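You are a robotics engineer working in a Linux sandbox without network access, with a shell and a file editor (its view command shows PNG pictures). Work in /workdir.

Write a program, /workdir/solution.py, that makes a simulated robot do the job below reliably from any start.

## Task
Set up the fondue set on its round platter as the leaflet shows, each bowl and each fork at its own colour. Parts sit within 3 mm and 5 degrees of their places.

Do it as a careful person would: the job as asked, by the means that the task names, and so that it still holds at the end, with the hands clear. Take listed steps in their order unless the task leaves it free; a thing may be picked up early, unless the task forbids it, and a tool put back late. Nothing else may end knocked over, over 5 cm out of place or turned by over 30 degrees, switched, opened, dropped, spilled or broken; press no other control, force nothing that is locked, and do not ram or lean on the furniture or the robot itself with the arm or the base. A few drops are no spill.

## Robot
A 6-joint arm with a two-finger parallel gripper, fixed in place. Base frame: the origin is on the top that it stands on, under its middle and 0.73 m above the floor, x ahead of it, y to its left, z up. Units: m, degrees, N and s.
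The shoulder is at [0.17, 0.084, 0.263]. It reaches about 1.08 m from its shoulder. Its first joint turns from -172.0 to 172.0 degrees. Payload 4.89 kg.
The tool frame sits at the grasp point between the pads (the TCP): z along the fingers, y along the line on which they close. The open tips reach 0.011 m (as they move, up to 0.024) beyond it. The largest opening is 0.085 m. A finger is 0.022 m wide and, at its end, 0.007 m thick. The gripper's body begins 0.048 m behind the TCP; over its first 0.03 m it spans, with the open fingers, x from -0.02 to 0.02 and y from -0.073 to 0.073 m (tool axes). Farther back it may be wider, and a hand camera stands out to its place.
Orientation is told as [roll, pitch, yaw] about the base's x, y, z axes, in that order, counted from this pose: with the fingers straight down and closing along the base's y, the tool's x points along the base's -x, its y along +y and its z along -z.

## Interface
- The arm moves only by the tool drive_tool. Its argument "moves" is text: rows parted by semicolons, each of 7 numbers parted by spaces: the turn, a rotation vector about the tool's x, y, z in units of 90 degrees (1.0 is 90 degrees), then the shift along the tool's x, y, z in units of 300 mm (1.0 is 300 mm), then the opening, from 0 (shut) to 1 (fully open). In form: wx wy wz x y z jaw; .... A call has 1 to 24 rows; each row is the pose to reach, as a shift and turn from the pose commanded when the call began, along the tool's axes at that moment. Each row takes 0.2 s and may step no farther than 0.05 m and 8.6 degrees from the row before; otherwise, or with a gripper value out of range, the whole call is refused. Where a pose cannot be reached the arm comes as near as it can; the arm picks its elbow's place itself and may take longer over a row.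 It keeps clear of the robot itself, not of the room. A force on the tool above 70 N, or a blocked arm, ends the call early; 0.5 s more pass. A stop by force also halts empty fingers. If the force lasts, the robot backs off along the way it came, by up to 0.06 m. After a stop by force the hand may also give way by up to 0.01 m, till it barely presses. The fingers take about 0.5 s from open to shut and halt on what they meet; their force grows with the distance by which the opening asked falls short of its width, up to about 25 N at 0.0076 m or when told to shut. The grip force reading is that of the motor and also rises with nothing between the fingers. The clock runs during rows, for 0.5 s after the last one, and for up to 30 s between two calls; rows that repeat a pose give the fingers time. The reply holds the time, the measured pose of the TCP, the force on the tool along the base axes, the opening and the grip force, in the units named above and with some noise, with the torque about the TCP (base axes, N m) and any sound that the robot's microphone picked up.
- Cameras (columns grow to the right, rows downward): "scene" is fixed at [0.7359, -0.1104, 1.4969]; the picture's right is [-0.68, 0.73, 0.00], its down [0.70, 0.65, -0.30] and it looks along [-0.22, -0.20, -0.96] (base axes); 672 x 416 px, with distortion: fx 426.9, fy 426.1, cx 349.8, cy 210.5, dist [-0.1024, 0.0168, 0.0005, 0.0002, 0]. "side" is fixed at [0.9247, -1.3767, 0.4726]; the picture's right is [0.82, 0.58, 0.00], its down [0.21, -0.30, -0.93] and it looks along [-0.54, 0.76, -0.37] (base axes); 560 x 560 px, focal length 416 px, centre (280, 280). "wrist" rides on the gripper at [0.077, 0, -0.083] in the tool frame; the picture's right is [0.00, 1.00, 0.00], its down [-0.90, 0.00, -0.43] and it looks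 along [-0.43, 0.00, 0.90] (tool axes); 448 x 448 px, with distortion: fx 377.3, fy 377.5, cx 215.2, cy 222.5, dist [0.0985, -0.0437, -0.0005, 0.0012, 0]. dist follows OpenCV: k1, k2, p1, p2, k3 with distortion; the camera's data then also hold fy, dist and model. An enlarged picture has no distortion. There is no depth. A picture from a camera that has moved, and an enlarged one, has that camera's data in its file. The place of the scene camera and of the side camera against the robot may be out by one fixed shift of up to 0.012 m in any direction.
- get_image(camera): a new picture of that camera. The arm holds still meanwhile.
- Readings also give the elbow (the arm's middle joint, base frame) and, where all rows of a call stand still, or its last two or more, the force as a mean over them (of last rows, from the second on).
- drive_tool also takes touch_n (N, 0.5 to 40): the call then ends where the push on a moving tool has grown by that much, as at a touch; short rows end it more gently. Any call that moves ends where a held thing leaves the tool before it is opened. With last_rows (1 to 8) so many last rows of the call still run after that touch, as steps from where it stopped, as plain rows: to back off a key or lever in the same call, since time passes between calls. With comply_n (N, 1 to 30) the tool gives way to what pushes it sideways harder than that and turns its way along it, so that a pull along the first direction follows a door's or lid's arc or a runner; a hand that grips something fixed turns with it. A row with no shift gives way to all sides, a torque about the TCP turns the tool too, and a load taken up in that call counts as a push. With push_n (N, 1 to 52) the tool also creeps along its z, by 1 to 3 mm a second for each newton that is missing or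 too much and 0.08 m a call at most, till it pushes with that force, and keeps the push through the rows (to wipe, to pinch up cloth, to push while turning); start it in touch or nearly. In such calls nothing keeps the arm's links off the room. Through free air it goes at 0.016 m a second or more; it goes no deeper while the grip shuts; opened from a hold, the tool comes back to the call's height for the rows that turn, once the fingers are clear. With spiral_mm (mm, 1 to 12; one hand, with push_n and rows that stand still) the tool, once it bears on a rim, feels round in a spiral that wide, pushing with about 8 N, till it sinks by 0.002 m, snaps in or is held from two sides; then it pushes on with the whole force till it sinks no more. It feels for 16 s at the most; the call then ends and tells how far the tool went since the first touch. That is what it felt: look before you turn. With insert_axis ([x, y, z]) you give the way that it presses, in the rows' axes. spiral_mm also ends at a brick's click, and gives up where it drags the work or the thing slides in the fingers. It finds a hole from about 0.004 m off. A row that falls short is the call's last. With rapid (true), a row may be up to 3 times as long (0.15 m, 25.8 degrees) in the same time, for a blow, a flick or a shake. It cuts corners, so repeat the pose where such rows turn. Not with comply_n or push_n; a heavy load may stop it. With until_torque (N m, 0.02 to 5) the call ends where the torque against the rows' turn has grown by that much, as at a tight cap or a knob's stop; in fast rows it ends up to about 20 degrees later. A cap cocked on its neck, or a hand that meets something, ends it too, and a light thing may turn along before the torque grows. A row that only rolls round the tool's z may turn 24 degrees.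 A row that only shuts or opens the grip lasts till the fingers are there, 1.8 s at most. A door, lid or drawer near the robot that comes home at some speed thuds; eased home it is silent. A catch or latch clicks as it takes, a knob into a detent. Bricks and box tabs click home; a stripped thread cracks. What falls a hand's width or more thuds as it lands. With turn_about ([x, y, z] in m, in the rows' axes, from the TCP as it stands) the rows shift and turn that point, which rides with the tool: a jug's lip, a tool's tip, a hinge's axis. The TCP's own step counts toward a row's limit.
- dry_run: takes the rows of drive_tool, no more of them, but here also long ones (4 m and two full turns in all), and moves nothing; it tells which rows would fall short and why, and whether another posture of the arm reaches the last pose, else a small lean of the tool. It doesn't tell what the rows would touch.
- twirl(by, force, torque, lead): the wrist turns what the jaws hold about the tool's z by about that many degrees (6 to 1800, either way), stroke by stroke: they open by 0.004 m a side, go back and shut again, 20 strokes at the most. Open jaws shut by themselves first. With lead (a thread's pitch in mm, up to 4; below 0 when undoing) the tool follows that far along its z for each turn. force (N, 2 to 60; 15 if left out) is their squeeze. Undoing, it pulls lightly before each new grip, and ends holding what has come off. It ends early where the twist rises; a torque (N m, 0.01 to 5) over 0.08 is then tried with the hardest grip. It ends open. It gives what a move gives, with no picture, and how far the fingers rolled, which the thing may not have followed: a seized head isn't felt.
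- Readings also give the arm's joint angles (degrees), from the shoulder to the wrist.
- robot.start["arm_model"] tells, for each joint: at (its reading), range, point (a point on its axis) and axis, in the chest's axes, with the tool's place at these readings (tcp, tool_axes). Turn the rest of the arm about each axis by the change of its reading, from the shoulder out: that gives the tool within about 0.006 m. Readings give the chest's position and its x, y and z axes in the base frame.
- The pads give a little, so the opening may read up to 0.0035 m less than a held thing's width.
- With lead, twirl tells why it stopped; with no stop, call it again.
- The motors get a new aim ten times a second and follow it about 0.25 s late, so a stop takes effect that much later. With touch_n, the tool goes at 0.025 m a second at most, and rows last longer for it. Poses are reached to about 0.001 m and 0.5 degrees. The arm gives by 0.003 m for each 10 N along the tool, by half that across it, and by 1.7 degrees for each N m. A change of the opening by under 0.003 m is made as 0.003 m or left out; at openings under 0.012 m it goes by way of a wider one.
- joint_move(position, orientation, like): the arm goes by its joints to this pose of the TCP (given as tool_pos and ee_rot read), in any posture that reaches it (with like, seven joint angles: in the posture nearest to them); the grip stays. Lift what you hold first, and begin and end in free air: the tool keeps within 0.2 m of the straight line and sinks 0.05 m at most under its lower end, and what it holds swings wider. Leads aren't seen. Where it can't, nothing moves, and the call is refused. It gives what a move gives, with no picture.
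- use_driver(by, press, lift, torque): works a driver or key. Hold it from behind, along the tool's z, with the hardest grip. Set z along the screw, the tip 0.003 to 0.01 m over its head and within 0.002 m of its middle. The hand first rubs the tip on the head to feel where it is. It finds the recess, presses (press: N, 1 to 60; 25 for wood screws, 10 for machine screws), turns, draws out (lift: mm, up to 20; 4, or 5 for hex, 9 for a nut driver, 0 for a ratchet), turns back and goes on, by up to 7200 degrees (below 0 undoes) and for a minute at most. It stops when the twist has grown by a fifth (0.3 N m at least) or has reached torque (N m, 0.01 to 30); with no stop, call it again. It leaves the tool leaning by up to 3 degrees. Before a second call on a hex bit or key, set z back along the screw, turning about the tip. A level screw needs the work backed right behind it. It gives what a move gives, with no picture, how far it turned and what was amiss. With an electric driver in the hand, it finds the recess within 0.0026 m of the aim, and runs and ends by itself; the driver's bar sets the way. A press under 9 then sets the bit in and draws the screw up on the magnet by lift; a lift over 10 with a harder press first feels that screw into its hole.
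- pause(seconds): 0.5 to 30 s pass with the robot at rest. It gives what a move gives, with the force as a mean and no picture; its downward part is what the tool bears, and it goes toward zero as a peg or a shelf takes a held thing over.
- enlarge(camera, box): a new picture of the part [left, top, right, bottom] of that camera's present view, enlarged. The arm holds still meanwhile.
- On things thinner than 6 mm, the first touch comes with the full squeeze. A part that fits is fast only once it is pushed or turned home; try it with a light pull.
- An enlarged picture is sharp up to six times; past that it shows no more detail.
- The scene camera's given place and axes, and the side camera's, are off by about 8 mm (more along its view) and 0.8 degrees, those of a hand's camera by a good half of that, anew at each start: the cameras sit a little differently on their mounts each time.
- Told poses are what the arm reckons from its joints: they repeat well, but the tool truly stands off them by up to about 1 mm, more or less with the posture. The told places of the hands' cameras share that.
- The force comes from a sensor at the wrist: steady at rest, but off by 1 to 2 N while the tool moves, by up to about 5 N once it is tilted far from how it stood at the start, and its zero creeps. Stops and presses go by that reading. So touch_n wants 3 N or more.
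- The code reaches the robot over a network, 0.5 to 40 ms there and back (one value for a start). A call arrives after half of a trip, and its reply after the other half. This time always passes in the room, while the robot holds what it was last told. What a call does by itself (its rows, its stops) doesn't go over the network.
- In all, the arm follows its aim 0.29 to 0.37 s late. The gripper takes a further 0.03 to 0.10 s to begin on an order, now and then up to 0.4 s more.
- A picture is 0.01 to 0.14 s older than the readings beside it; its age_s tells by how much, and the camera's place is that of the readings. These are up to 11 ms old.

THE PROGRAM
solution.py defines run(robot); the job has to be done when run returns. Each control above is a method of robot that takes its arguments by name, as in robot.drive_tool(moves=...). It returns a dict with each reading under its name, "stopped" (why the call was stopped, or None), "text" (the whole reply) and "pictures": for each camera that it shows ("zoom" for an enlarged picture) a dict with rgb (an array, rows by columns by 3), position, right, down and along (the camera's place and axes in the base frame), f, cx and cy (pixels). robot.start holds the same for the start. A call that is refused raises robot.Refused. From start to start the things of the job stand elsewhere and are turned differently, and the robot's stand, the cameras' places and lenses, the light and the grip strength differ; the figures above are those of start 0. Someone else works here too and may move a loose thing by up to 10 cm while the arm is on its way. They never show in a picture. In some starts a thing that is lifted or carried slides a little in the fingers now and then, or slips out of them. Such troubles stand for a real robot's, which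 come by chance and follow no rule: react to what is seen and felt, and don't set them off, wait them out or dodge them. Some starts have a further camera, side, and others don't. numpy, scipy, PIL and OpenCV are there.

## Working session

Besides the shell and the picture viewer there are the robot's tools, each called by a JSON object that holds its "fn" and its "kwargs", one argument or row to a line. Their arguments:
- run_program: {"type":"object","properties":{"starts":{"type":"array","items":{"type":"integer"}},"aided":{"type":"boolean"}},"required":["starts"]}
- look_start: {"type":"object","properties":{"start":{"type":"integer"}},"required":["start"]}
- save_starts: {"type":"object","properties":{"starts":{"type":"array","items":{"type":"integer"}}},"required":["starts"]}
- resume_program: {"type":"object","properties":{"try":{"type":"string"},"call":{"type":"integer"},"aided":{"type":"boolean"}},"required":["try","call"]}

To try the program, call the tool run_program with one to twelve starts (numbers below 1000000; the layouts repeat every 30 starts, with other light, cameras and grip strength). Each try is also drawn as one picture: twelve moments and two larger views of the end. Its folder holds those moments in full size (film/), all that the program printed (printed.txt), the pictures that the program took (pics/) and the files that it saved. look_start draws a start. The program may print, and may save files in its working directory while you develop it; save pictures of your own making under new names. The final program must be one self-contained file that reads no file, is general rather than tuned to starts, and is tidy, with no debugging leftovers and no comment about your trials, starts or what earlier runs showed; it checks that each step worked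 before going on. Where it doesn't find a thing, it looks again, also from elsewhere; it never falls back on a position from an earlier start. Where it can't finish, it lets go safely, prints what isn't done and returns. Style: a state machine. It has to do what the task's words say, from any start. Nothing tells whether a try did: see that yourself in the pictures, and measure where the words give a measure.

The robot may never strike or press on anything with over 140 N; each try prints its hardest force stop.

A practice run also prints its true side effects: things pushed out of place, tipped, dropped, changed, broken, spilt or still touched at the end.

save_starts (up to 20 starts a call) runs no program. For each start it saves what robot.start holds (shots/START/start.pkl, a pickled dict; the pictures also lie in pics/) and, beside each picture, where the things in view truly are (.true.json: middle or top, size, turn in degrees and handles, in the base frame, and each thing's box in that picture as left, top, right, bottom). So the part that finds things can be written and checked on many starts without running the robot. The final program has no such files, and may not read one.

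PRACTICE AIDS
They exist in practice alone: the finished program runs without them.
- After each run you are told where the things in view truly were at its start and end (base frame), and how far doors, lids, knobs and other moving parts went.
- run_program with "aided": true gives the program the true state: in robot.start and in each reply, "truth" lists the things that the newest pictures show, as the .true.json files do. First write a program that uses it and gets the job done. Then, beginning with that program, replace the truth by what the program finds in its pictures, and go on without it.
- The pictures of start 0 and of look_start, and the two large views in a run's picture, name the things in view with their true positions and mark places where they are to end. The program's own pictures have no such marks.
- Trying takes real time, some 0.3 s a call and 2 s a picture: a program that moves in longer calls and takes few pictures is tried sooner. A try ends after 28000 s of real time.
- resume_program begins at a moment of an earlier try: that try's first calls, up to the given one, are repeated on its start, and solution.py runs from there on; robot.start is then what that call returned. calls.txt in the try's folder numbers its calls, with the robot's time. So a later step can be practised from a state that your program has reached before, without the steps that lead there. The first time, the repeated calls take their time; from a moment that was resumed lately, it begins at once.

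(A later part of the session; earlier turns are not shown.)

```bash
cd /workdir && cat src/h_task.py
```

```text
# ------------------------------------------------------------------ moving among the things and looking at them

class Worker:
    """The arm and its camera, with what they know of the table and of the part in the hand."""

    def __init__(self, robot):
        self.robot, self.arm, self.scene = robot, Arm(robot), Scene()
        self.camera = Camera(inverse(self.arm.pose) @ told_pose(robot.start["pictures"]["wrist"]))
        self.part = None
        self.in_hand = None
        self.held_gap = 0.0

    def picture(self):
        view = View(self.robot.get_image(camera="wrist")["pictures"]["wrist"], self.arm.gap, self.camera)
        if self.in_hand is not None:
            self.part.pose = view.tool @ self.in_hand
        return view

    def close_up(self, view, point):
        middle = np.clip(view.project(point), 40, np.array(view.rgb.shape[1::-1]) - 40).astype(int)
        box = [int(value) for value in (*(middle - 40), *(middle + 40))]
        return View(self.robot.enlarge(camera="wrist", box=box)["pictures"]["zoom"], self.arm.gap, self.camera)

    @property
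    def load(self):
        return None if self.in_hand is None else (self.part.kind, self.in_hand)

    def space(self):
        return self.scene.space(self.part) if self.load else self.scene.space()

    def way_to(self, pose):
        return find_way(self.space(), self.arm.aim, pose, self.arm.gap, self.load)

    def travel(self, pose):
        way = self.way_to(pose)
        if way is None:
            raise Setback("there is no free way")
        self.arm.move(*way)

    def look(self, target, distance, yaw, pitch=25):
        """A picture of the target from a new place, as near the wished viewpoint as there is room.

        With a part in the hand, the pitch is kept and the camera looks over the part.
        """
        def cost(change):
            return abs(change[0]) / 40 + abs(change[1]) / 20 + abs(change[2] - 1) / 0.15

        arm, space = self.arm, self.space()
        leans, above = ([0], 0.3) if self.load else (range(-45, 31, 15), 0.0)
        changes = sorted(itertools.product(range(-180, 180, 20), leans, (1, 0.85, 1.15, 0.7)), key=cost)
        poses = (self.camera.viewpoint(target, distance * factor, yaw + turn, pitch + lean, above)
                 for turn, lean, factor in changes)
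        poses = (pose for pose in poses
                 if norm((pose - arm.aim)[:3, 3]) > 0.03 and space.room([pose], arm.gap, self.load) > 0.016)
        for pose in itertools.islice(poses, 4):
            way = self.way_to(pose)
            if way is not None:
                arm.move(*way)
                return self.picture()
        raise Setback("there is no place to look from")

    def confirm(self, thing, views):
        if not self.scene.follow(thing, views):
            thing.in_doubt = True
            raise Setback(f"the {thing.name} is not where it was seen")

    def watch(self, part, views):
        """Takes one more picture of the part; the pictures since it last moved place a large part together."""
        before = part.middle
        views = [*views, self.picture()]
        self.confirm(part, views[-1:])
        if part.kind not in LARGE or norm(part.middle - before) > 0.006:
            return views[-1:]
        self.confirm(part, views)
        return views

    def is_holding(self):
        return self.in_hand is not None and abs(self.arm.gap - self.held_gap) < 0.004

    def measure_hold(self, view):
        if self.part.kind == "fork":
            return self.scene.fork_in_hand(self.part, view, self.close_up(view, apply(self.part.pose, 0.012 * UP)))
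        return self.scene.in_hand(self.part, view)

    def check_hold(self):
        """Measures how the part sits in the fingers now; returns the picture taken for it."""
        part = self.part
        if not self.is_holding():
            raise Setback(f"the {part.name} has left the fingers")
        view = self.picture()
        pose, rating = self.measure_hold(view)
        if rating < 0.45:
            part.pose = self.scene.search_hand(part, view)
            other, other_rating = self.measure_hold(view)
            pose, rating = (other, other_rating) if other_rating > rating + 0.08 else (pose, rating)
        if rating < 0.25:
            raise Setback(f"the {part.name} does not show in the fingers as expected")
        part.pose, self.in_hand = pose, inverse(view.tool) @ pose
        return [view]

    def rise(self, height):
        pose = shifted(self.arm.aim, height * UP)
        if posture(pose) is not None:
            self.arm.move(pose, step=height / 3)

    def withdraw(self):
        """Draws the hand back from whatever it is at."""
        self.rise(0.012)
        space = self.scene.space(self.part)
        ends = [backed_off(self.arm.aim, 0.06), shifted(self.arm.aim, 0.06 * UP), self.arm.aim]
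        self.arm.move(max(ends, key=lambda pose: min(space.room([pose], self.arm.gap), 0.01)), step=0.02)


# ------------------------------------------------------------------ the job

# The shoulder swings through the place of the forks. Their rack has to be drawn at least so far
# ahead for the arm to work at the platter, and for it to reach out to the large parts.
RACK_CLEAR_OF_PLATTER, RACK_CLEAR_OF_LARGE = 0.295, 0.38
HOOK_LEAN = 65.0
MOST_TRIES, MOST_SETBACKS = 7, 40

State = enum.Enum("State", "FIND_RACK FIND_PLATTER CALIBRATE SURVEY CHOOSE PULL_RACK APPROACH GRASP LIFT CARRY "
                           "LOWER INSERT RELEASE CHECK TURN_POT RECOVER RETURN_RACK FINISH DONE")


class Job(Worker):
    """The state machine: each state is the method of its name and returns the next state."""

    def __init__(self, robot):
        super().__init__(robot)
        self.rack_views, self.platter_views, self.part_views = [], [], []
        self.grip = self.turn = self.spot = self.origin = None
        self.rack_goal, self.pulled = RACK_CLEAR_OF_PLATTER, 0.0
        self.setbacks = self.setbacks_in_hold = 0
        self.inspected = self.given_up = False

    def run(self):
        state = State.FIND_RACK
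        while state is not State.DONE:
            state = self.step(state)

    def step(self, state):
        try:
            return getattr(self, state.name.lower())()
        except (Setback, self.robot.Refused) as setback:
            print(f"{state.name}: {setback}")
            self.setbacks += 1
            self.given_up |= self.setbacks > MOST_SETBACKS
            return State.RECOVER if self.setbacks <= MOST_SETBACKS + 4 else State.FINISH

    def give_up(self, reason):
        print(f"Giving up: {reason}")
        self.given_up, self.setbacks = True, max(self.setbacks, MOST_SETBACKS)
        return State.RETURN_RACK

    @property
    def tray(self):
        return apply(self.scene.rack.pose, (0.13, 0, 0))

    @property
    def goal(self):
        return self.scene.goal(self.part) if self.spot is None else self.spot

    def setting_pose(self):
        """The tool pose that puts the part, as last seen in the fingers, on its goal."""
        return self.goal @ spun(self.turn) @ inverse(self.part.pose) @ self.arm.aim

    def errors(self, part):
        """How far the part is from its place: sideways, in height, in lean and in turn."""
        goal = self.scene.goal(part)
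        offset = part.middle - middle_of(part.kind, goal)
        turn = wrap(yaw_of(part.pose) - yaw_of(goal), SYMMETRY[part.kind]) if part.kind in ("stand", "pot") else 0.0
        return np.array([norm(offset[:2]), abs(offset[2]), tilt_of(part.pose), abs(turn)])

    def sits_well(self, part, leeway):
        """Whether the part is in its place; leeway goes from 0 (strict) to 1 (only just)."""
        if part.kind == "fork":
            strict, loose = [0.005, 0.005, 2.5, 1], [0.008, 0.005, 4.5, 1]
        else:
            strict, loose = [0.002, 0.003, 3.0, 1.2], [0.003, 0.0035, 4.5, 3.0]
        return (self.errors(part) < np.add(strict, min(leeway, 1) * np.subtract(loose, strict))).all()

    # -------------------------------------------------------------- getting to know the table

    def find_rack(self):
        scene = self.scene
        self.arm.shift(max(0.35 - self.arm.aim[2, 3], 0) * UP, step=0.04)
        for target in np.array([(0.36, -0.12, 0), (0.36, 0.15, 0), (0.55, -0.1, 0), (0.42, -0.25, 0), (0.2, 0.35, 0)]):
            views = [self.look(target, 0.6, 0)]
            if scene.search(scene.rack, views, target, 0.3, LIKELY):
                scene.search_rack(views)
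                views += [self.look(self.tray, 0.5, -40), self.look(self.tray, 0.47, 10)]
                if scene.follow(scene.rack, views[1:], (0.012,)) or scene.follow(scene.rack, views[2:], (0.012,)):
                    self.rack_views = views
                    return State.FIND_PLATTER
        scene.rack.pose = None
        return self.give_up("the forks' rack was not found")

    def find_platter(self):
        for bearing, yaw in ((-95, -70), (-95, -20), (-60, -40), (95, 60), (0, 0), (-115, -70)):
            target = self.tray + polar(0.33, bearing)
            self.platter_views = [self.look(target, 0.6, yaw, 5)]
            if self.scene.search(self.scene.platter, self.platter_views, target, 0.3):
                return State.CALIBRATE
        return self.give_up("the platter was not found")

    def calibrate(self):
        scene, views = self.scene, self.platter_views
        for distance, yaw, pitch in ((0.45, -90, 0), (0.35, -150, -10), (0.33, -30, 25), (0.3, 10, 45), (0.5, 180, -5)):
            views.append(self.look(scene.platter.position + 0.05 * UP, distance, yaw, pitch))
        scene.calibrate(self.camera, views)
        if min(scene.rate(scene.platter, scene.platter.pose, [view])[0] for view in views[1:]) < SURE:
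            self.camera.error, scene.platter.pose = np.zeros(6), None
            raise Setback("the pictures of the platter do not agree")
        if not scene.search_leaflet(views):
            views += [self.look(scene.platter.position + polar(0.15, bearing), 0.55, bearing, 0) for bearing in (180, -130)]
            scene.search_leaflet(views)
        for view in self.rack_views:
            view.maps.clear()
        scene.follow(scene.rack, self.rack_views, (0.012,))
        scene.search_rack(self.rack_views)
        self.search_parts(self.rack_views[1:], self.tray, 0.25)
        return State.SURVEY

    def search_parts(self, views, centre, span):
        """Looks in the pictures for everything that is in doubt, the plainly coloured things first."""
        scene = self.scene
        for thing in sorted(scene.things, key=lambda thing: thing.name in ("burner", "white bowl")):
            if not thing.in_doubt:
                continue
            if thing.pose is None:
                thing.looks += 1
                scene.search(thing, views, centre, span)
            elif scene.is_in_sight(thing, views) and scene.follow(thing, views, (0.005, 0.012)):
                thing.placed &= self.bears_a_part(thing) or self.sits_well(thing, 1)
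            elif thing.looks and norm((thing.position - centre)[:2]) < span + 0.1 * thing.looks:
                thing.placed &= not scene.search(thing, views, centre, span)

    def bears_a_part(self, thing):
        above = dict(burner="top", top="stand", stand="pot", pot="ring").get(thing.kind)
        return thing not in self.scene.parts or any(part.placed for part in self.scene.of_kind(above))

    def survey(self):
        """Looks for the first thing in doubt: where it was, then farther around, then all over the table."""
        scene = self.scene
        thing = next((thing for thing in scene.things if thing.in_doubt), None)
        if thing is None:
            return State.CHOOSE
        middle = scene.platter.position
        beyond = azimuth(middle - self.tray)
        places = [(place, 0.5, 0.27) for place in (
            self.tray, *(middle + polar(0.35, beyond + turn) for turn in (10, 45, -25)), middle,
            middle + polar(0.25, beyond + 100), self.tray, middle + polar(0.45, beyond + 10))]
        if thing.pose is not None:
            last = self.tray if thing is scene.rack else thing.position * [1, 1, 0]
            size = 0.45 if thing.kind in ("platter", "rack", "pot", "fork") else 0.33
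            places = [(last + thing.middle[2] * UP, size, 0.13), (last, 0.45, 0.2)] + places
        if thing.placed and thing.looks >= 2:
            thing.in_doubt = False
            return State.SURVEY
        if thing.looks >= len(places):
            return self.give_up(f"the {thing.name} was not found")
        target, distance, span = places[thing.looks]
        yaw = azimuth(target) + (-10, 50, -70)[thing.looks % 3]
        thing.looks += thing.pose is not None
        self.search_parts([self.look(target, distance, yaw + turn, 15) for turn in (-30, 30)], target, span)
        return State.SURVEY

    def doubt(self, point, distance):
        for thing in self.scene.known():
            is_held = thing is self.part and self.in_hand is not None
            if norm((thing.position - point)[:2]) < distance and not is_held and not (
                    thing.kind == "fork" and thing is not self.part and not thing.placed) and not (
                    thing.placed and self.bears_a_part(thing)):
                thing.in_doubt = True

    # -------------------------------------------------------------- deciding what comes next

    def choose(self):
        scene = self.scene
        self.part = self.spot = self.grip = None
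        due = next((left for step in scene.steps if (left := [part for part in step if not part.placed])), None)
        if due is None:
            if self.inspected:
                return State.RETURN_RACK
            self.inspected = True
            self.doubt(scene.platter.position, 0.15)
            return State.SURVEY
        if max(part.tries for part in due) >= MOST_TRIES:
            return self.give_up(f"the {due[0].kind} could not be set in its place")
        if due[0].kind in (*LARGE, "fork"):
            self.rack_goal = RACK_CLEAR_OF_LARGE
        if self.pull_needed() > 0.008:
            if not self.strays():
                return State.PULL_RACK
            if self.pick(self.strays(), to_park=True):
                return State.APPROACH
        elif self.pick(due) or self.pick(self.neighbours(due), to_park=True):
            return State.APPROACH
        elif self.rack_goal < RACK_CLEAR_OF_LARGE:
            self.rack_goal = RACK_CLEAR_OF_LARGE
            return State.CHOOSE
        self.part = due[0]
        self.part.tries += 1
        raise Setback(f"there is no room to take hold of the {self.part.name} or what is in its way")

    def pick(self, parts, to_park=False):
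        """Settles on the part that is best to take hold of, and on a spot if it is only to be put aside."""
        scene, best = self.scene, -np.inf
        for part in parts:
            for spot in scene.free_spots(part, self.platter_views)[:25] if to_park else [None]:
                goal = scene.goal(part) if spot is None else spot
                score, grip = choose_grip(scene.space(part), part, goal, self.arm.aim)
                if score - part.tries > best:
                    best, self.part, self.spot = score - part.tries, part, spot
                if grip is not None:
                    break
        if self.part is not None and not to_park:
            self.part.tries += 1
        return self.part is not None

    def pull_needed(self):
        return self.rack_goal - self.scene.rack.position[0]

    def neighbours(self, parts):
        return [other for other in self.scene.parts if not other.placed and other.kind != "fork" and any(
            other is not part and norm((other.position - part.position)[:2]) < EXTENT[part.kind] + 0.05
            for part in parts)]

    def strays(self):
        """The parts that the tray would shove along rather than carry."""
        back, found = inverse(self.scene.rack.pose), []
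        for part in self.scene.known(self.scene.platter, *self.scene.borne_by(self.scene.rack), self.scene.rack):
            x, y, _ = apply(back, part.position)
            radius = SOLIDS[part.kind][0][2]
            if not part.placed and 0 < x < TRAY[1] + self.pull_needed() + radius + 0.01 and abs(y) < TRAY[3] + radius:
                found.append(part)
        return found

    # -------------------------------------------------------------- making room for the shoulder

    def at_rack(self, ahead, height):
        return self.scene.rack.pose @ hand_pose((ahead, 0, height), 0, HOOK_LEAN)

    def pull_rack(self):
        """Hooks the finger tips over the rack, between the forks, and draws it ahead with its tray."""
        arm, rack = self.arm, self.scene.rack
        self.travel(self.at_rack(0.10, 0.14))
        arm.set_opening(0.052)
        self.confirm(rack, [self.picture()])
        arm.move(self.at_rack(0.05, 0.094), rest=0)
        if arm.feel(self.at_rack(-0.014, 0.094), 6, 0.005):
            raise Setback("the fingers met something above the rack")
        if not arm.feel(self.at_rack(-0.014, 0.07)) or abs(arm.aim[2, 3] - 0.081) > 0.006:
            raise Setback("the fingers did not come down on the rack")
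        distance, ahead = self.pull_needed() + 0.003, rack.pose[:3, 0]
        arm.shift((distance + 0.008) * ahead, step=0.004)
        self.pulled += distance
        self.scene.put(rack, shifted(rack.pose, distance * ahead))
        arm.shift(0.012 * UP, step=0.01)
        arm.shift(0.09 * ahead + 0.02 * UP)
        self.doubt(self.tray, 0.22)
        return State.SURVEY

    def return_rack(self):
        """Pushes the rack and its tray back to where they stood."""
        arm, rack = self.arm, self.scene.rack
        self.part = self.grip = None
        if self.pulled < 0.015:
            return State.FINISH
        views = [self.look(self.tray, 0.4, 0)]
        if not (self.scene.follow(rack, views) or self.scene.search(rack, views, rack.position, 0.15, LIKELY)):
            raise Setback("the rack does not show")
        before, back = rack.position.copy(), -rack.pose[:3, 0]
        self.travel(self.at_rack(0.09, 0.10))
        arm.set_opening(0.07)
        arm.move(self.at_rack(0.055, 0.05), step=0.02, rest=0)
        arm.feel(self.at_rack(0.02, 0.05))
        start = arm.aim[:3, 3]
        arm.feel(shifted(arm.aim, (self.pulled + 0.002) * back), 20, 0.005)
        self.scene.put(rack, shifted(rack.pose, arm.aim[:3, 3] - start))
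        arm.shift(-0.05 * back + 0.03 * UP)
        self.scene.follow(rack, [self.look(self.tray, 0.4, 0)], (0.012,))
        self.pulled -= (rack.position - before) @ back
        if self.pulled > 0.03:
            raise Setback("the rack did not go all the way back")
        return State.FINISH

    # -------------------------------------------------------------- setting one part

    def approach(self):
        part, scene = self.part, self.scene
        opening, views = GRIPS[part.kind][1], []
        if part.kind in LARGE:
            views = [self.look(part.middle, 0.36, azimuth(part.position) + turn, 10) for turn in (-40, 20)]
            self.confirm(part, views)
        for _ in range(3):
            self.grip = choose_grip(scene.space(part), part, self.goal, self.arm.aim)[1]
            if self.grip is None:
                raise Setback(f"there is no room to take hold of the {part.name}")
            planned = part.pose @ self.grip
            self.travel(backed_off(planned, APPROACH))
            self.arm.set_opening(opening)
            views = self.part_views = self.watch(part, views)
            pose = part.pose @ self.grip
            if norm((pose - planned)[:3, 3]) < 0.008 and room_to_work(scene.space(part), pose, opening, 0.07) > -0.001:
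                return State.GRASP
        raise Setback(f"the {part.name} keeps showing somewhere else")

    def grasp(self):
        part, arm = self.part, self.arm
        pose = part.pose @ self.grip
        arm.move(backed_off(pose, 0.04), step=0.02, rest=0)
        if arm.feel(pose, 5, 0.005):
            raise Setback(f"the fingers met something on their way to the {part.name}")
        view = self.picture() if part.kind == "fork" else self.watch(part, self.part_views)[-1]
        if norm((part.pose @ self.grip - pose)[:3, 3]) > 0.004:
            raise Setback(f"the {part.name} is not between the fingers")
        arm.set_opening(0)
        if abs(arm.gap - GRIPS[part.kind][0]) > 0.0045:
            raise Setback(f"the fingers did not shut on the {part.name} as they should")
        self.origin, self.held_gap, self.setbacks_in_hold = part.pose, arm.gap, 0
        self.in_hand, part.placed = inverse(view.tool) @ part.pose, False
        return State.LIFT

    def lift(self):
        self.arm.shift((0.075 if self.part.kind == "fork" else 0.045) * UP, step=0.015)
        self.check_hold()
        return State.CARRY

    def has_platter_stayed(self, views):
        """Follows the platter, unless the held part hides it."""
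        scene = self.scene
        return not scene.is_in_sight(scene.platter, views) or scene.follow(scene.platter, views, (0.0025, 0.008))

    def look_back_at_platter(self):
        """Finds the platter from a place where the held part does not hide it; tells whether it has stayed."""
        scene, before, across = self.scene, self.scene.platter.position, self.arm.aim[:3, 0]
        views = [self.look(before + 0.05 * UP, 0.45, azimuth(-across), np.degrees(np.arcsin(across[2])))]
        if not (scene.follow(scene.platter, views) or scene.search(scene.platter, views, before, 0.13, LIKELY)):
            raise Setback("the platter does not show")
        return norm(scene.platter.position - before) < 0.005

    def carry(self):
        part, scene, has_stayed = self.part, self.scene, False
        self.check_hold()
        for _ in range(4):
            self.turn = choose_release(scene.space(part), part.kind, self.in_hand, self.goal, self.arm.aim)[1]
            if self.turn is None and self.spot is None:
                self.spot = self.origin
                return State.CARRY
            self.turn = self.turn or 0
            self.travel(shifted(self.setting_pose(), 0.08 * UP))
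            views = self.check_hold()
            if self.spot is not None or (
                    (has_stayed or scene.is_in_sight(scene.platter, views)) and self.has_platter_stayed(views)):
                return State.INSERT if part.kind == "fork" else State.LOWER
            has_stayed = self.look_back_at_platter()
        raise Setback("the platter keeps showing somewhere else")

    def line_up(self, height):
        """Brings the held part to the height over its goal; tells whether the goal has stayed where it was."""
        for _ in range(4):
            self.arm.move(shifted(self.setting_pose(), height * UP), step=0.02)
            views = self.check_hold()
            if self.spot is None and not self.has_platter_stayed(views):
                return False
            if norm(shifted(self.setting_pose(), height * UP)[:3, 3] - self.arm.aim[:3, 3]) < 0.003:
                break
        return True

    def lower(self):
        arm, part = self.arm, self.part
        for allowed in (0.003, 0.009, 0.009):
            if not self.line_up(0.016):
                arm.shift(0.06 * UP)
                return State.CARRY
            target = self.setting_pose()
            arm.move(shifted(target, 0.013 * UP), rest=1)
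            touched = arm.feel(shifted(target, -0.012 * UP))
            views = self.check_hold()
            if self.spot is not None and touched:
                return State.RELEASE
            stayed = self.has_platter_stayed(views)
            sideways, high = self.errors(part)[:2]
            if touched and stayed and sideways < 0.004 and high < allowed:
                return State.RELEASE
            arm.shift(0.016 * UP, step=0.008)
            self.check_hold()
        raise Setback(f"the {part.name} does not go down into its place")

    def insert(self):
        """Feeds the fork into its tube and stands it against the wall, where it stays upright."""
        arm = self.arm
        for aside in (0, 0, 0.0015, -0.0015):
            if not self.line_up(0.067):
                arm.shift(0.04 * UP)
                return State.CARRY
            flat_side = (self.goal @ spun(self.turn))[:3, 1]
            target = shifted(self.setting_pose(), aside * flat_side)
            arm.move(shifted(target, 0.066 * UP), rest=1)
            if not arm.feel(shifted(target, 0.004 * UP)) or arm.aim[2, 3] < target[2, 3] + 0.008:
                arm.shift(0.0042 * flat_side * (self.spot is None), step=0.002)
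                if arm.feel(shifted(arm.aim, -0.012 * UP), step=0.0015):
                    self.part.pose = self.goal @ spun(self.turn)
                    return State.RELEASE
            arm.shift((target[2, 3] + 0.067 - arm.aim[2, 3]) * UP, step=0.01)
            self.check_hold()
        raise Setback(f"the {self.part.name} does not go into its tube")

    def release(self):
        self.arm.set_opening(GRIPS[self.part.kind][1])
        self.in_hand = None
        self.arm.move(backed_off(self.arm.aim, APPROACH), step=0.02)
        return State.CHECK

    def check(self):
        """Looks at the part from where the hand is, and from two more places unless all is plainly well."""
        part, scene = self.part, self.scene
        set_at = part.pose if self.spot is not None else self.goal @ spun(self.turn)
        part.pose, views = set_at, [] if part.kind in LARGE else [self.picture()]
        if not (views and scene.follow(part, views) and (
                self.spot is not None or scene.follow(scene.platter, views) and self.sits_well(part, 0))):
            part.pose = set_at
            views += [self.look(part.middle, 0.3, azimuth(part.position) + turn, 10) for turn in (20, -50)]
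            if self.spot is None:
                self.confirm(scene.platter, views)
            self.confirm(part, views)
        if self.given_up:
            return State.RETURN_RACK
        if self.spot is None:
            part.placed = self.sits_well(part, (part.tries - 1) / 3)
            if part.kind == "pot" and not part.placed and (self.errors(part) < [0.002, 0.003, 3, 8]).all():
                return State.TURN_POT
        return State.CHOOSE

    def turn_pot(self):
        """Shuts the fingers about the place where the handle should be, which turns the pot on its stand."""
        arm, opening = self.arm, 0.066
        self.part.tries += 1
        grip = hand_pose(apply(POT_HANDLE, 0.06 * UP) + 0.012 * UP, 180)
        self.travel(backed_off(self.goal @ grip, APPROACH))
        arm.set_opening(opening)
        self.confirm(self.scene.platter, [self.picture()])
        if arm.feel(self.goal @ grip, 5, 0.005):
            raise Setback("the fingers met something on their way to the pot's handle")
        arm.set_opening(0.021)
        arm.set_opening(opening)
        arm.move(backed_off(arm.aim, APPROACH), step=0.02)
        return State.CHECK

    # -------------------------------------------------------------- after a setback, and at the end

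    def recover(self):
        """Gets the hand clear, then goes on with what it still holds or looks at the things again."""
        arm, part, scene = self.arm, self.part, self.scene
        arm.move()
        if self.is_holding():
            self.setbacks_in_hold += 1
            if self.setbacks_in_hold < 6 and self.setbacks < MOST_SETBACKS + 2:
                if self.setbacks_in_hold >= (3 if part.kind == "fork" else 2) or self.given_up:
                    self.spot = self.origin
                    part.failed_grips.append((self.origin @ self.grip)[:3, :3])
                self.rise(0.03)
                return State.CARRY
            arm.feel(shifted(arm.aim, -arm.aim[2, 3] * UP))
        if self.in_hand is not None:
            below = middle_of(part.kind, arm.pose @ self.in_hand) * [1, 1, 0]
            part.pose = spun(yaw_of(arm.pose @ self.in_hand), below + scene.level_under(below) * UP)
            self.in_hand = None
        elif self.grip is not None:
            part.failed_grips.append((part.pose @ self.grip)[:3, :3])
        self.grip = None
        if part:
            part.in_doubt = True
            arm.set_opening(GRIPS[part.kind][1])
        self.withdraw()
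        if scene.rack.pose is None or not self.rack_views:
            return State.FINISH if self.given_up else State.FIND_RACK
        if scene.platter.pose is None or len(self.platter_views) < 6:
            return State.FINISH if self.given_up else State.FIND_PLATTER
        self.doubt(arm.aim[:3, 3], 0.2)
        return State.RETURN_RACK if self.given_up else State.SURVEY

    def finish(self):
        try:
            if self.in_hand is not None:
                self.arm.feel(shifted(self.arm.aim, -self.arm.aim[2, 3] * UP))
                self.arm.set_opening(GRIPS[self.part.kind][1])
            self.withdraw()
        except (Setback, self.robot.Refused) as setback:
            print(f"The hand could not be drawn back: {setback}")
        undone = [f"the {part.name} is not in its place" for part in self.scene.parts if not part.placed]
        if self.pulled > 0.03:
            undone.append("the forks' rack is not back where it stood")
        print("Not done: " + "; ".join(undone) if undone else "The fondue set is set up.")
        return State.DONE


def run(robot):
    Job(robot).run()
```

```bash
cd /workdir && cat src/g_scene.py src/b_parts.py
```

```text
# ------------------------------------------------------------------ what is known of the table

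SURE, LIKELY = 0.52, 0.40
LEAFLET_SLOPE = 60.0


def levelled(kind, pose):
    """The upright pose that has its top where the given one has."""
    return spun(yaw_of(pose), top_of(kind, pose) - HEIGHT[kind] * UP)


def slid(pose, tool, x, z, roll, pitch):
    """A held part's pose after a shift along and a turn about the tool's axes."""
    return tool @ frame((x, 0, z), rotation([roll, pitch, 0])) @ inverse(tool) @ pose


def swung(pose, pivot, end, place):
    """A fork's pose after a swing about one point of its axis that brings another, its end, toward a place."""
    turn = rotation(swing(apply(pose, end) - apply(pose, pivot), place - apply(pose, pivot)))
    return frame(apply(pose, pivot), turn @ pose[:3, :3]) @ frame(-pivot)


def is_glossy(kind, pose, views):
    """Whether the inside shows sharp glints, as a glazed bowl does and the burner's wadding does not."""
    top, glints = top_of(kind, pose), []
    inside = np.vstack([circle(r, int(r / 0.0004) + 1, top - 0.004 * UP) for r in np.arange(0, 0.019, 0.002)])
    for view in views:
        pixels, seen = view.sight(inside)
        if seen.mean() > 0.8:
            grey, scale = view.rgb.astype(np.float32).mean(2), view.scale(top)
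            fine, coarse = (cv2.GaussianBlur(grey, (0, 0), size * scale) for size in (0.0007, 0.002))
            detail = view.sample(fine - coarse, pixels[seen])
            glints.append(detail.max() / (np.median(abs(detail)) + 1e-6))
    return bool(glints) and np.mean(glints) > 10


class Scene:
    """The things on the table, and how they are found and followed in pictures."""

    def __init__(self):
        self.platter, self.rack = Thing("platter"), Thing("rack")
        self.steps = [[Thing("burner")], [Thing("top")], [Thing("bowl", colour) for colour in SEAT_ANGLE],
                      [Thing("stand")], [Thing("pot")], [Thing("ring")],
                      [Thing("fork", colour) for colour in TUBE_ANGLE]]
        self.parts = [part for step in self.steps for part in step]
        self.things = [self.platter, self.rack, *self.parts]
        self.leaflet = np.zeros((0, 4))

    def of_kind(self, *kinds):
        return [part for part in self.parts if part.kind in kinds]

    def known(self, *skip):
        return [thing for thing in self.things if thing.pose is not None and thing not in skip]

    def space(self, *skip):
        return Space(np.vstack([self.leaflet] + [thing.balls() for thing in self.known(*skip)]))

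    def others(self, thing):
        return [(other.kind, other.pose) for other in self.known(thing)]

    def goal(self, part):
        return self.platter.pose @ part.place_on_platter()

    def shape(self, thing):
        if thing is not self.platter:
            return SHAPES[thing.kind]
        return platter_shape(tuple(bowl.colour for bowl in self.of_kind("bowl") if not bowl.placed),
                             not self.parts[0].placed)

    def tray_margin(self, point):
        """How far within the tray's edges the point lies."""
        x, y, _ = apply(inverse(self.rack.pose), point)
        return min(x - TRAY[0], TRAY[1] - x, y - TRAY[2], TRAY[3] - y)

    def is_over_platter(self, point):
        return self.platter.pose is not None and norm((point - self.platter.position)[:2]) < 0.14

    def level_under(self, point):
        """The height of what bears a part there; off the platter and tray, between the table's and a mat's."""
        if self.is_over_platter(point):
            return PLATTER_TOP
        return TRAY_TOP if self.tray_margin(point) > 0 else 0.003

    def borne_by(self, thing):
        if thing is self.platter:
            return [part for part in self.parts if part.placed]
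        if thing is self.rack and thing.pose is not None:
            return [part for part in self.known(thing, self.platter) if self.tray_margin(part.position) > 0.008]
        return []

    def put(self, thing, pose):
        """Notes a thing's pose; what it bears goes along with it."""
        for part in self.borne_by(thing):
            part.pose = pose @ inverse(thing.pose) @ part.pose
        thing.pose, thing.in_doubt, thing.looks = pose, False, 0

    def rate(self, thing, pose, views):
        """How well the pictures bear the pose out (0 to 1), and how much of the thing they show."""
        shape, others = self.shape(thing), self.others(thing)
        clear, share = match(shape, pose, views, others)
        return clear * min(1.0, 0.4 + colour_share(shape, thing.colour, pose, views, others)), share

    def examine(self, thing, guess, views, reach, any_yaw=False):
        """The thing's pose near the guess: upright, unless leaning clearly suits the pictures better."""
        kind, shape, others = thing.kind, self.shape(thing), self.others(thing)

        def fitted(pose, spread, reach):
            return fit(shape, pose, views, spread, reach, others, frame(top_of(kind, pose)))

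        def clearness(pose):
            return match(shape, pose, views, others)[0]

        def evidence(pose):
            clear, share = match(shape, pose, views, others)
            return (clear - 0.35) * share

        def with_best_yaw(pose, spread):
            yaws = range(0, SYMMETRY[kind], 3) if any_yaw else range(-14, 15, 2) if kind == "pot" else ()
            return fitted(max((pose @ spun(yaw) for yaw in yaws), key=evidence), spread, 0.0025) if yaws else pose

        if kind in ("platter", "rack"):
            flat = spun(yaw_of(guess), guess[:3, 3] * [1, 1, 0])
            return fitted(flat, [reach / 2, reach / 2, 3e-4, 0.02, 0.02, 300 * reach], reach)
        if kind == "fork":
            middle, cap = 0.05 * UP, FORK_LENGTH * UP
            places = sweep(SHAPES["cap"], thing.colour, [guess], views, 0.012 + reach, 0.001)[:3]
            poses = [guess] + [swung(guess, middle, cap, apply(place, cap)) for place in places]
            return max((fit(shape, pose, views, [0.0015, 0.0015, 0.001, 1, 1, 0.01], 0.0025, others, pose @ frame(cap))
                        for pose in poses), key=lambda pose: self.rate(thing, pose, views)[0])
        is_near = max(view.scale(guess[:3, 3]) for view in views) > 1300
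        depth = 0.004 if is_near or kind in LARGE else 0.001
        level, lean = [reach, reach, depth, 0.1, 0.1, 3], [0.004, 0.004, depth, 8, 8, 3]
        pose = with_best_yaw(fitted(levelled(kind, guess), level, reach), level)
        if self.tray_margin(pose[:3, 3]) > 0.03 and clearness(pose) > 0.55:
            return pose
        leaning = fitted(fitted(guess if tilt_of(guess) > 2 else pose, lean, 0.005), lean, 0.0025)
        if is_near and kind not in LARGE and 0.4 < clearness(leaning) < 0.72:
            middle = frame(HEIGHT[kind] / 2 * UP)
            tipped = (pose @ middle @ frame(axes=rotation(polar(16, way))) @ inverse(middle) for way in (0, 90, 180, 270))
            leaning = max([leaning] + [fitted(fitted(start, lean, 0.005), lean, 0.0025) for start in tipped], key=clearness)
        if tilt_of(leaning) > 2:
            leaning = with_best_yaw(leaning, lean)
        gain = 0.025 if kind in LARGE or (is_near and kind != "burner") else 0.09
        return leaning if tilt_of(leaning) > 2 and clearness(leaning) > clearness(pose) + gain else pose

    def is_bare_seat(self, point, views):
        """Whether one of the platter's seats lies under the point, with nothing in it."""
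        seats = [self.platter.pose @ frame(polar(SEAT_CIRCLE, angle)) for angle in SEAT_ANGLE.values()]
        return any(norm((seat[:3, 3] - point)[:2]) < 0.025 and match(SHAPES["seat"], seat, views)[0] > 0.7
                   for seat in seats)

    def is_possible(self, thing, pose, views):
        """Whether the thing can be there: not sunk into what bears it, nor mistaken for something else."""
        middle = middle_of(thing.kind, pose)
        on_platter = thing in self.parts and self.is_over_platter(middle)
        if min(pose[2, 3], top_of(thing.kind, pose)[2]) < PLATTER_TOP * on_platter - 0.007:
            return False
        if on_platter and thing.kind in ("bowl", "burner") and tilt_of(pose) > 8 and self.is_bare_seat(middle, views):
            return False
        return all(norm(middle - other.middle) > 0.012 for other in self.known(thing)
                   if not other.in_doubt and (other.kind in LARGE) == (thing.kind in LARGE))

    def shows(self, thing, share):
        return share > (0.06 if thing is self.platter else 0.2)

    def is_in_sight(self, thing, views):
        return self.shows(thing, 0.8 * self.rate(thing, thing.pose, views)[1])

    def follow(self, thing, views, reaches=(0.0035, 0.008)):
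        """Tells whether the pictures show the thing near where it was, and notes its pose."""
        for reach in reaches:
            pose = self.examine(thing, thing.pose, views, reach)
            rating, share = self.rate(thing, pose, views)
            if rating > LIKELY and self.shows(thing, share) and self.is_possible(thing, pose, views):
                self.put(thing, pose)
                return True
        return False

    def sightings(self, thing, views, centre, span):
        """Places around the centre where the pictures show the thing, as (rating, pose), best first."""
        turn = dict(platter=6, rack=4, pot=12, stand=30, ring=20, top=15).get(thing.kind, 360)
        level = 0.0 if thing.kind in ("platter", "rack") else self.level_under(centre)
        guesses = [spun(yaw, (*centre[:2], level)) for yaw in range(0, SYMMETRY[thing.kind] or 360, turn)]
        tried, found = [], []
        for guess in sweep(self.shape(thing), thing.colour, guesses, views, span, 0.004):
            if len(tried) < 7 and all(norm(guess - other) > 0.012 for other in tried) and (
                    sum(norm(guess[:3, 3] - other[:3, 3]) < 0.03 for other in tried) < 3):
                tried.append(guess)
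                if thing in self.parts:
                    guess = shifted(guess, (self.level_under(guess[:3, 3]) - level) * UP)
                pose = self.examine(thing, guess, views, 0.008, any_yaw=True)
                rating, share = self.rate(thing, pose, views)
                if share > (0.8 if thing.kind == "pot" else 0.3) and self.is_possible(thing, pose, views):
                    found.append((rating, pose))
        return sorted(found, key=lambda entry: -entry[0])

    def search(self, thing, views, centre, span, needed=SURE):
        """Tells whether the pictures show the thing around the centre, and notes its pose."""
        for rating, pose in self.sightings(thing, views, centre, span):
            is_pale = thing.name in ("burner", "white bowl")
            if rating > needed and not (is_pale and is_glossy(thing.kind, pose, views) != (thing.kind == "bowl")):
                self.put(thing, pose)
                return True
        return False

    def search_rack(self, views):
        """Tells by their caps which fork stands in which slot; returns whether all were plain to see."""
        forks, shape = self.of_kind("fork"), SHAPES["fork"]
        table = []
        for slot in SLOTS:
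            poses = [self.rack.pose @ spun(90, (0, slot, TRAY_TOP)) @ frame(axes=rotation([lean, 0, 0]))
                     for lean in np.arange(-3, 3.1, 1)]
            pose = max(poses, key=lambda pose: match(shape, pose, views)[0])
            table.append((pose, [colour_share(shape, fork.colour, pose, views) for fork in forks]))
        shares = np.array([row for _, row in table])
        slots, chosen = linear_sum_assignment(-shares)
        for slot, index in zip(slots, chosen):
            self.put(forks[index], table[slot][0])
        return np.sort(shares[slots, chosen])[1] > 0.6

    def search_leaflet(self, views):
        """Finds the leaflet's foot as the near border of the paper, and fences off the slope behind it."""
        middle, points = self.platter.position, []
        for view in views:
            paper = cv2.morphologyEx((view.colour("paper") == 255).astype(np.uint8), cv2.MORPH_CLOSE, np.ones((5, 5)))
            size = int(0.075 * view.scale(middle))
            paper = cv2.morphologyEx(paper, cv2.MORPH_OPEN, np.ones((size, size)), borderValue=0)
            points += list(view.on_level(np.argwhere(paper[::4, ::4])[:, ::-1] * 4, 0.0) - middle)
        points = np.array([point for point in points if 0.14 < norm(point) < 0.34]).reshape(-1, 3)
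        if len(points) < 200:
            return False
        distance, bearing = max((np.percentile(points @ polar(1, bearing), 1), bearing) for bearing in range(360))
        if distance < 0.12:
            return False
        along = points @ polar(1, bearing + 90)
        self.leaflet = np.array([[*(middle + polar(distance + z / np.tan(np.radians(LEAFLET_SLOPE)), bearing, z)
                                    + polar(aside, bearing + 90)), 0.005] for z in np.arange(0, 0.28, 0.025)
                                 for aside in np.arange(along.min() - 0.02, along.max() + 0.04, 0.025)])
        return True

    def free_spots(self, part, views):
        """Places on the bare table around the platter that are out of the tray's way, the nearest first."""
        space, spots = self.space(part), []
        for distance, bearing in itertools.product((0.2, 0.23, 0.26, 0.3), range(0, 360, 6)):
            spot = self.platter.position + polar(distance, bearing)
            if abs(apply(inverse(self.rack.pose), spot)[1]) < TRAY[3] + EXTENT[part.kind] or (
                    load_distance(SOLIDS[part.kind], space.points - spot) - space.radii).min() < 0.022:
                continue
            around = np.vstack([circle(EXTENT[part.kind], 24, spot), spot])
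            bare = [view.sample(view.colour("table"), pixels).mean() / 255
                    for view in views for pixels, seen in [view.sight(around)] if seen.all()]
            if bare and np.median(bare) > 0.9:
                spots.append(spot)
        return [spun(yaw_of(part.pose), spot) for spot in sorted(spots, key=lambda spot: norm(spot - part.position))]

    def calibrate(self, camera, views):
        """Fits the camera's place on its mount to views of the platter, and its colours to the white seat."""
        self.platter.pose = fit(self.shape(self.platter), self.platter.pose, views, [0.01, 0.01, 1e-4, 0.01, 0.01, 2],
                                0.012, camera=camera)
        seat = apply(self.platter.pose, circle(0.012, 12, polar(SEAT_CIRCLE, SEAT_ANGLE["white"], 0.024)))
        whites = np.vstack([view.sample(view.rgb, pixels)[seen] for view in views for pixels, seen in [view.sight(seat)]])
        whites = sorted(whites[whites.min(1) > 0.7 * whites.max(1)].tolist(), key=sum)
        if len(whites) >= 12:
            white = np.median(whites[:len(whites) // 3], 0)
            camera.balance = white.mean() / white
            for view in views:
                view.maps.clear()

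    def in_hand(self, part, view):
        """The held part's pose near the one expected, and how well the picture bears it out."""
        shape, tool, others = SHAPES[part.kind], view.tool, self.others(part)

        def clearest(poses):
            return max(poses, key=lambda pose: match(shape, pose, [view])[0])

        if part.kind == "pot":
            rolled = (slid(part.pose, tool, 0, 0, roll, 0) for roll in range(-9, 10, 3))
            found = [clearest(fit(shape, pose, [view], [0.002, 0.002, 0.002, 2, 2, 1.5], 0.0035, (), tool)
                              for pose in rolled)]
        else:
            found = [part.pose] + [fit(shape, part.pose, [view], spread, reach, others, tool) for spread, reach in (
                ([0.001, 0.001, 0.001, 0.5, 1, 0.7], 0.0025), ([0.004, 0.002, 0.005, 2, 6, 3], 0.008))]
        if part.kind == "stand":
            found[1] = clearest(fit(shape, part.pose @ spun(yaw), [view], [0.001, 0.001, 0.003, 0.5, 1, 0.7], 0.0025,
                                    others, tool) for yaw in (0, -2, 2, -4, 4, -6, 6))
        ratings = [self.rate(part, pose, [view])[0] - doubt for pose, doubt in zip(found, (0, 0.02, 0.09))]
        return found[np.argmax(ratings)], max(ratings)

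    def fork_in_hand(self, fork, view, tip):
        """The same for a fork: its handle tells how deep it sits, a close-up of its tip how it has swung."""
        handle, tines, held = SHAPES["handle"], SHAPES["tines"], 0.22 * UP
        found = [fit(handle, fork.pose @ frame(-depth * UP), [view], [0.001, 0.001, 0.002, 0.01, 1, 0.01], 0.0025, (),
                     view.tool) for depth in (0, 0.004, 0.008, 0.012)]
        pose = found[np.argmax(np.array([match(handle, pose, [view])[0] for pose in found]) + [0.15, 0, 0, 0])]
        places = sweep(tines, None, [pose @ spun(yaw) for yaw in range(-30, 31, 15)], [tip], 0.018, 0.0004)[:4]
        found = [fit(SHAPES["fork"], swung(frame(pose[:3, 3], place[:3, :3]), held, 0 * UP, place[:3, 3]), [view, tip],
                     [0.0005, 0.0005, 0.0005, 0.3, 0.3, 8], 0.0012, (), view.tool) for place in places]
        return max(((pose, match(tines, pose, [tip])[0]) for pose in found), key=lambda entry: entry[1])

    def search_hand(self, part, view):
        """The pose of a held part that has slid farther in the fingers."""
        shape = SHAPES[part.kind]
        if part.kind == "fork":
            poses = (slid(part.pose, view.tool, 0, 0, 0, pitch) for pitch in np.arange(-20, 20, 0.25))
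            return max(poses, key=lambda pose: match(shape, pose, [view])[0])
        slides = itertools.product((-0.006, 0, 0.006), (0, 0.006, 0.012), (0,), range(-24, 25, 8))
        poses = (fit(shape, slid(part.pose, view.tool, *slide), [view], [0.003, 0.001, 0.003, 1, 4, 3], 0.005, (),
                     view.tool) for slide in slides)
        return max(poses, key=lambda pose: self.rate(part, pose, [view])[0])


# ------------------------------------------------------------------ the set, as the leaflet shows it

SEAT_ANGLE = dict(red=90, purple=150, white=210, blue=270, yellow=30, green=330)
TUBE_ANGLE = dict(red=60, purple=120, white=180, blue=240, yellow=0, green=300)
LEG_ANGLES = (0, 120, 240)
SEAT_CIRCLE, TUBE_CIRCLE, LEG_CIRCLE = 0.1077, 0.1257, 0.059
PLATTER_TOP, TUBE_TOP = 0.022, 0.082
RACK_TOP, TRAY_TOP, FORK_LENGTH = 0.068, 0.008, 0.230
SLOTS = np.linspace(-0.1, 0.1, 6)
TRAY = (-0.035, 0.234, -0.154, 0.154)
LARGE = ("stand", "pot", "ring")


def upright(radius, bottom, top, at=(0, 0, 0)):
    return np.array(at) + bottom * UP, np.array(at) + top * UP, radius


# Rough solids for keeping clear: cylinders given by both ends and the radius.
SOLIDS = dict(
    burner=[upright(0.029, 0, 0.030)],
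    top=[upright(0.030, 0, 0.009), upright(0.016, 0.009, 0.023)],
    bowl=[upright(0.029, 0, 0.036)],
    stand=[upright(0.066, 0.078, 0.088)] + [upright(0.004, 0, 0.08, polar(LEG_CIRCLE, a)) for a in LEG_ANGLES],
    pot=[upright(0.070, 0, 0.085), (polar(0.07, 0, 0.0565), polar(0.16, 0, 0.0565), 0.012)],
    ring=[upright(0.064, 0, 0.014), upright(0.028, 0.014, 0.028)],
    fork=[upright(0.004, 0, 0.14), upright(0.0065, 0.14, FORK_LENGTH)],
    platter=[upright(0.145, 0.015, 0.024)]
    + [upright(0.0075, 0.02, TUBE_TOP, polar(TUBE_CIRCLE, a)) for a in TUBE_ANGLE.values()],
    rack=[(np.array([x, -0.124, z]), np.array([x, 0.124, z]), 0.009) for x in (-0.009, 0.009)
          for z in (0.02, 0.04, 0.06)],
)
# Smallest turn about its axis that leaves a part looking the same (0: any turn does).
SYMMETRY = dict(burner=0, top=45, bowl=0, stand=120, pot=360, ring=60, fork=0, platter=360, rack=360)
HEIGHT = dict(burner=0.030, top=0.023, bowl=0.036, stand=0.088, pot=0.085, ring=0.028, fork=FORK_LENGTH,
              platter=PLATTER_TOP, rack=RACK_TOP)


def outline(solids):
    """Balls (x, y, z, radius) that trace the surface of a set of cylinders."""
    balls = []
    for start, end, radius in solids:
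        count, inset = int(norm(end - start) / 0.014) + 2, 0.6 * radius * unit(end - start)
        if radius <= 0.012:
            balls += [[*level, radius] for level in np.linspace(start + inset, end - inset, count)]
            continue
        levels = np.linspace(start, end, count)
        rings = [(level, radius) for level in levels] + [(end, r) for r in np.arange(0.01, radius - 0.01, 0.025)]
        for level, r in rings:
            balls += [[*point, 0.001] for point in circle(r, int(r / 0.0022) + 6, level)]
    return np.array(balls)


OUTLINES = {kind: outline(solids) for kind, solids in SOLIDS.items()}
EXTENT = {kind: norm(balls[:, :3], axis=1).max() + 0.012 for kind, balls in OUTLINES.items()}


def top_of(kind, pose):
    return apply(pose, HEIGHT[kind] * UP)


def middle_of(kind, pose):
    return apply(pose, HEIGHT[kind] / 2 * UP)


class Thing:
    """A loose thing and where it was last seen."""

    def __init__(self, kind, colour=None):
        self.kind, self.colour = kind, colour
        self.name = f"{colour} {kind}" if colour else kind
        self.pose = None
        self.placed = False
        self.in_doubt = True
        self.looks = self.tries = 0
        self.failed_grips = []

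    @property
    def position(self):
        return self.pose[:3, 3]

    @property
    def middle(self):
        return middle_of(self.kind, self.pose)

    def balls(self):
        balls = OUTLINES[self.kind]
        return np.c_[apply(self.pose, balls[:, :3]), balls[:, 3]]

    def place_on_platter(self):
        """The thing's goal in the platter's frame."""
        if self.kind == "bowl":
            return frame(polar(SEAT_CIRCLE, SEAT_ANGLE[self.colour], PLATTER_TOP))
        if self.kind == "fork":
            return frame(polar(TUBE_CIRCLE, TUBE_ANGLE[self.colour], PLATTER_TOP))
        height = dict(burner=0.0, top=0.0235, stand=0.0, pot=0.0805, ring=0.159)[self.kind]
        return spun(SEAT_ANGLE["green"] if self.kind == "pot" else 0, (PLATTER_TOP + height) * UP)
```

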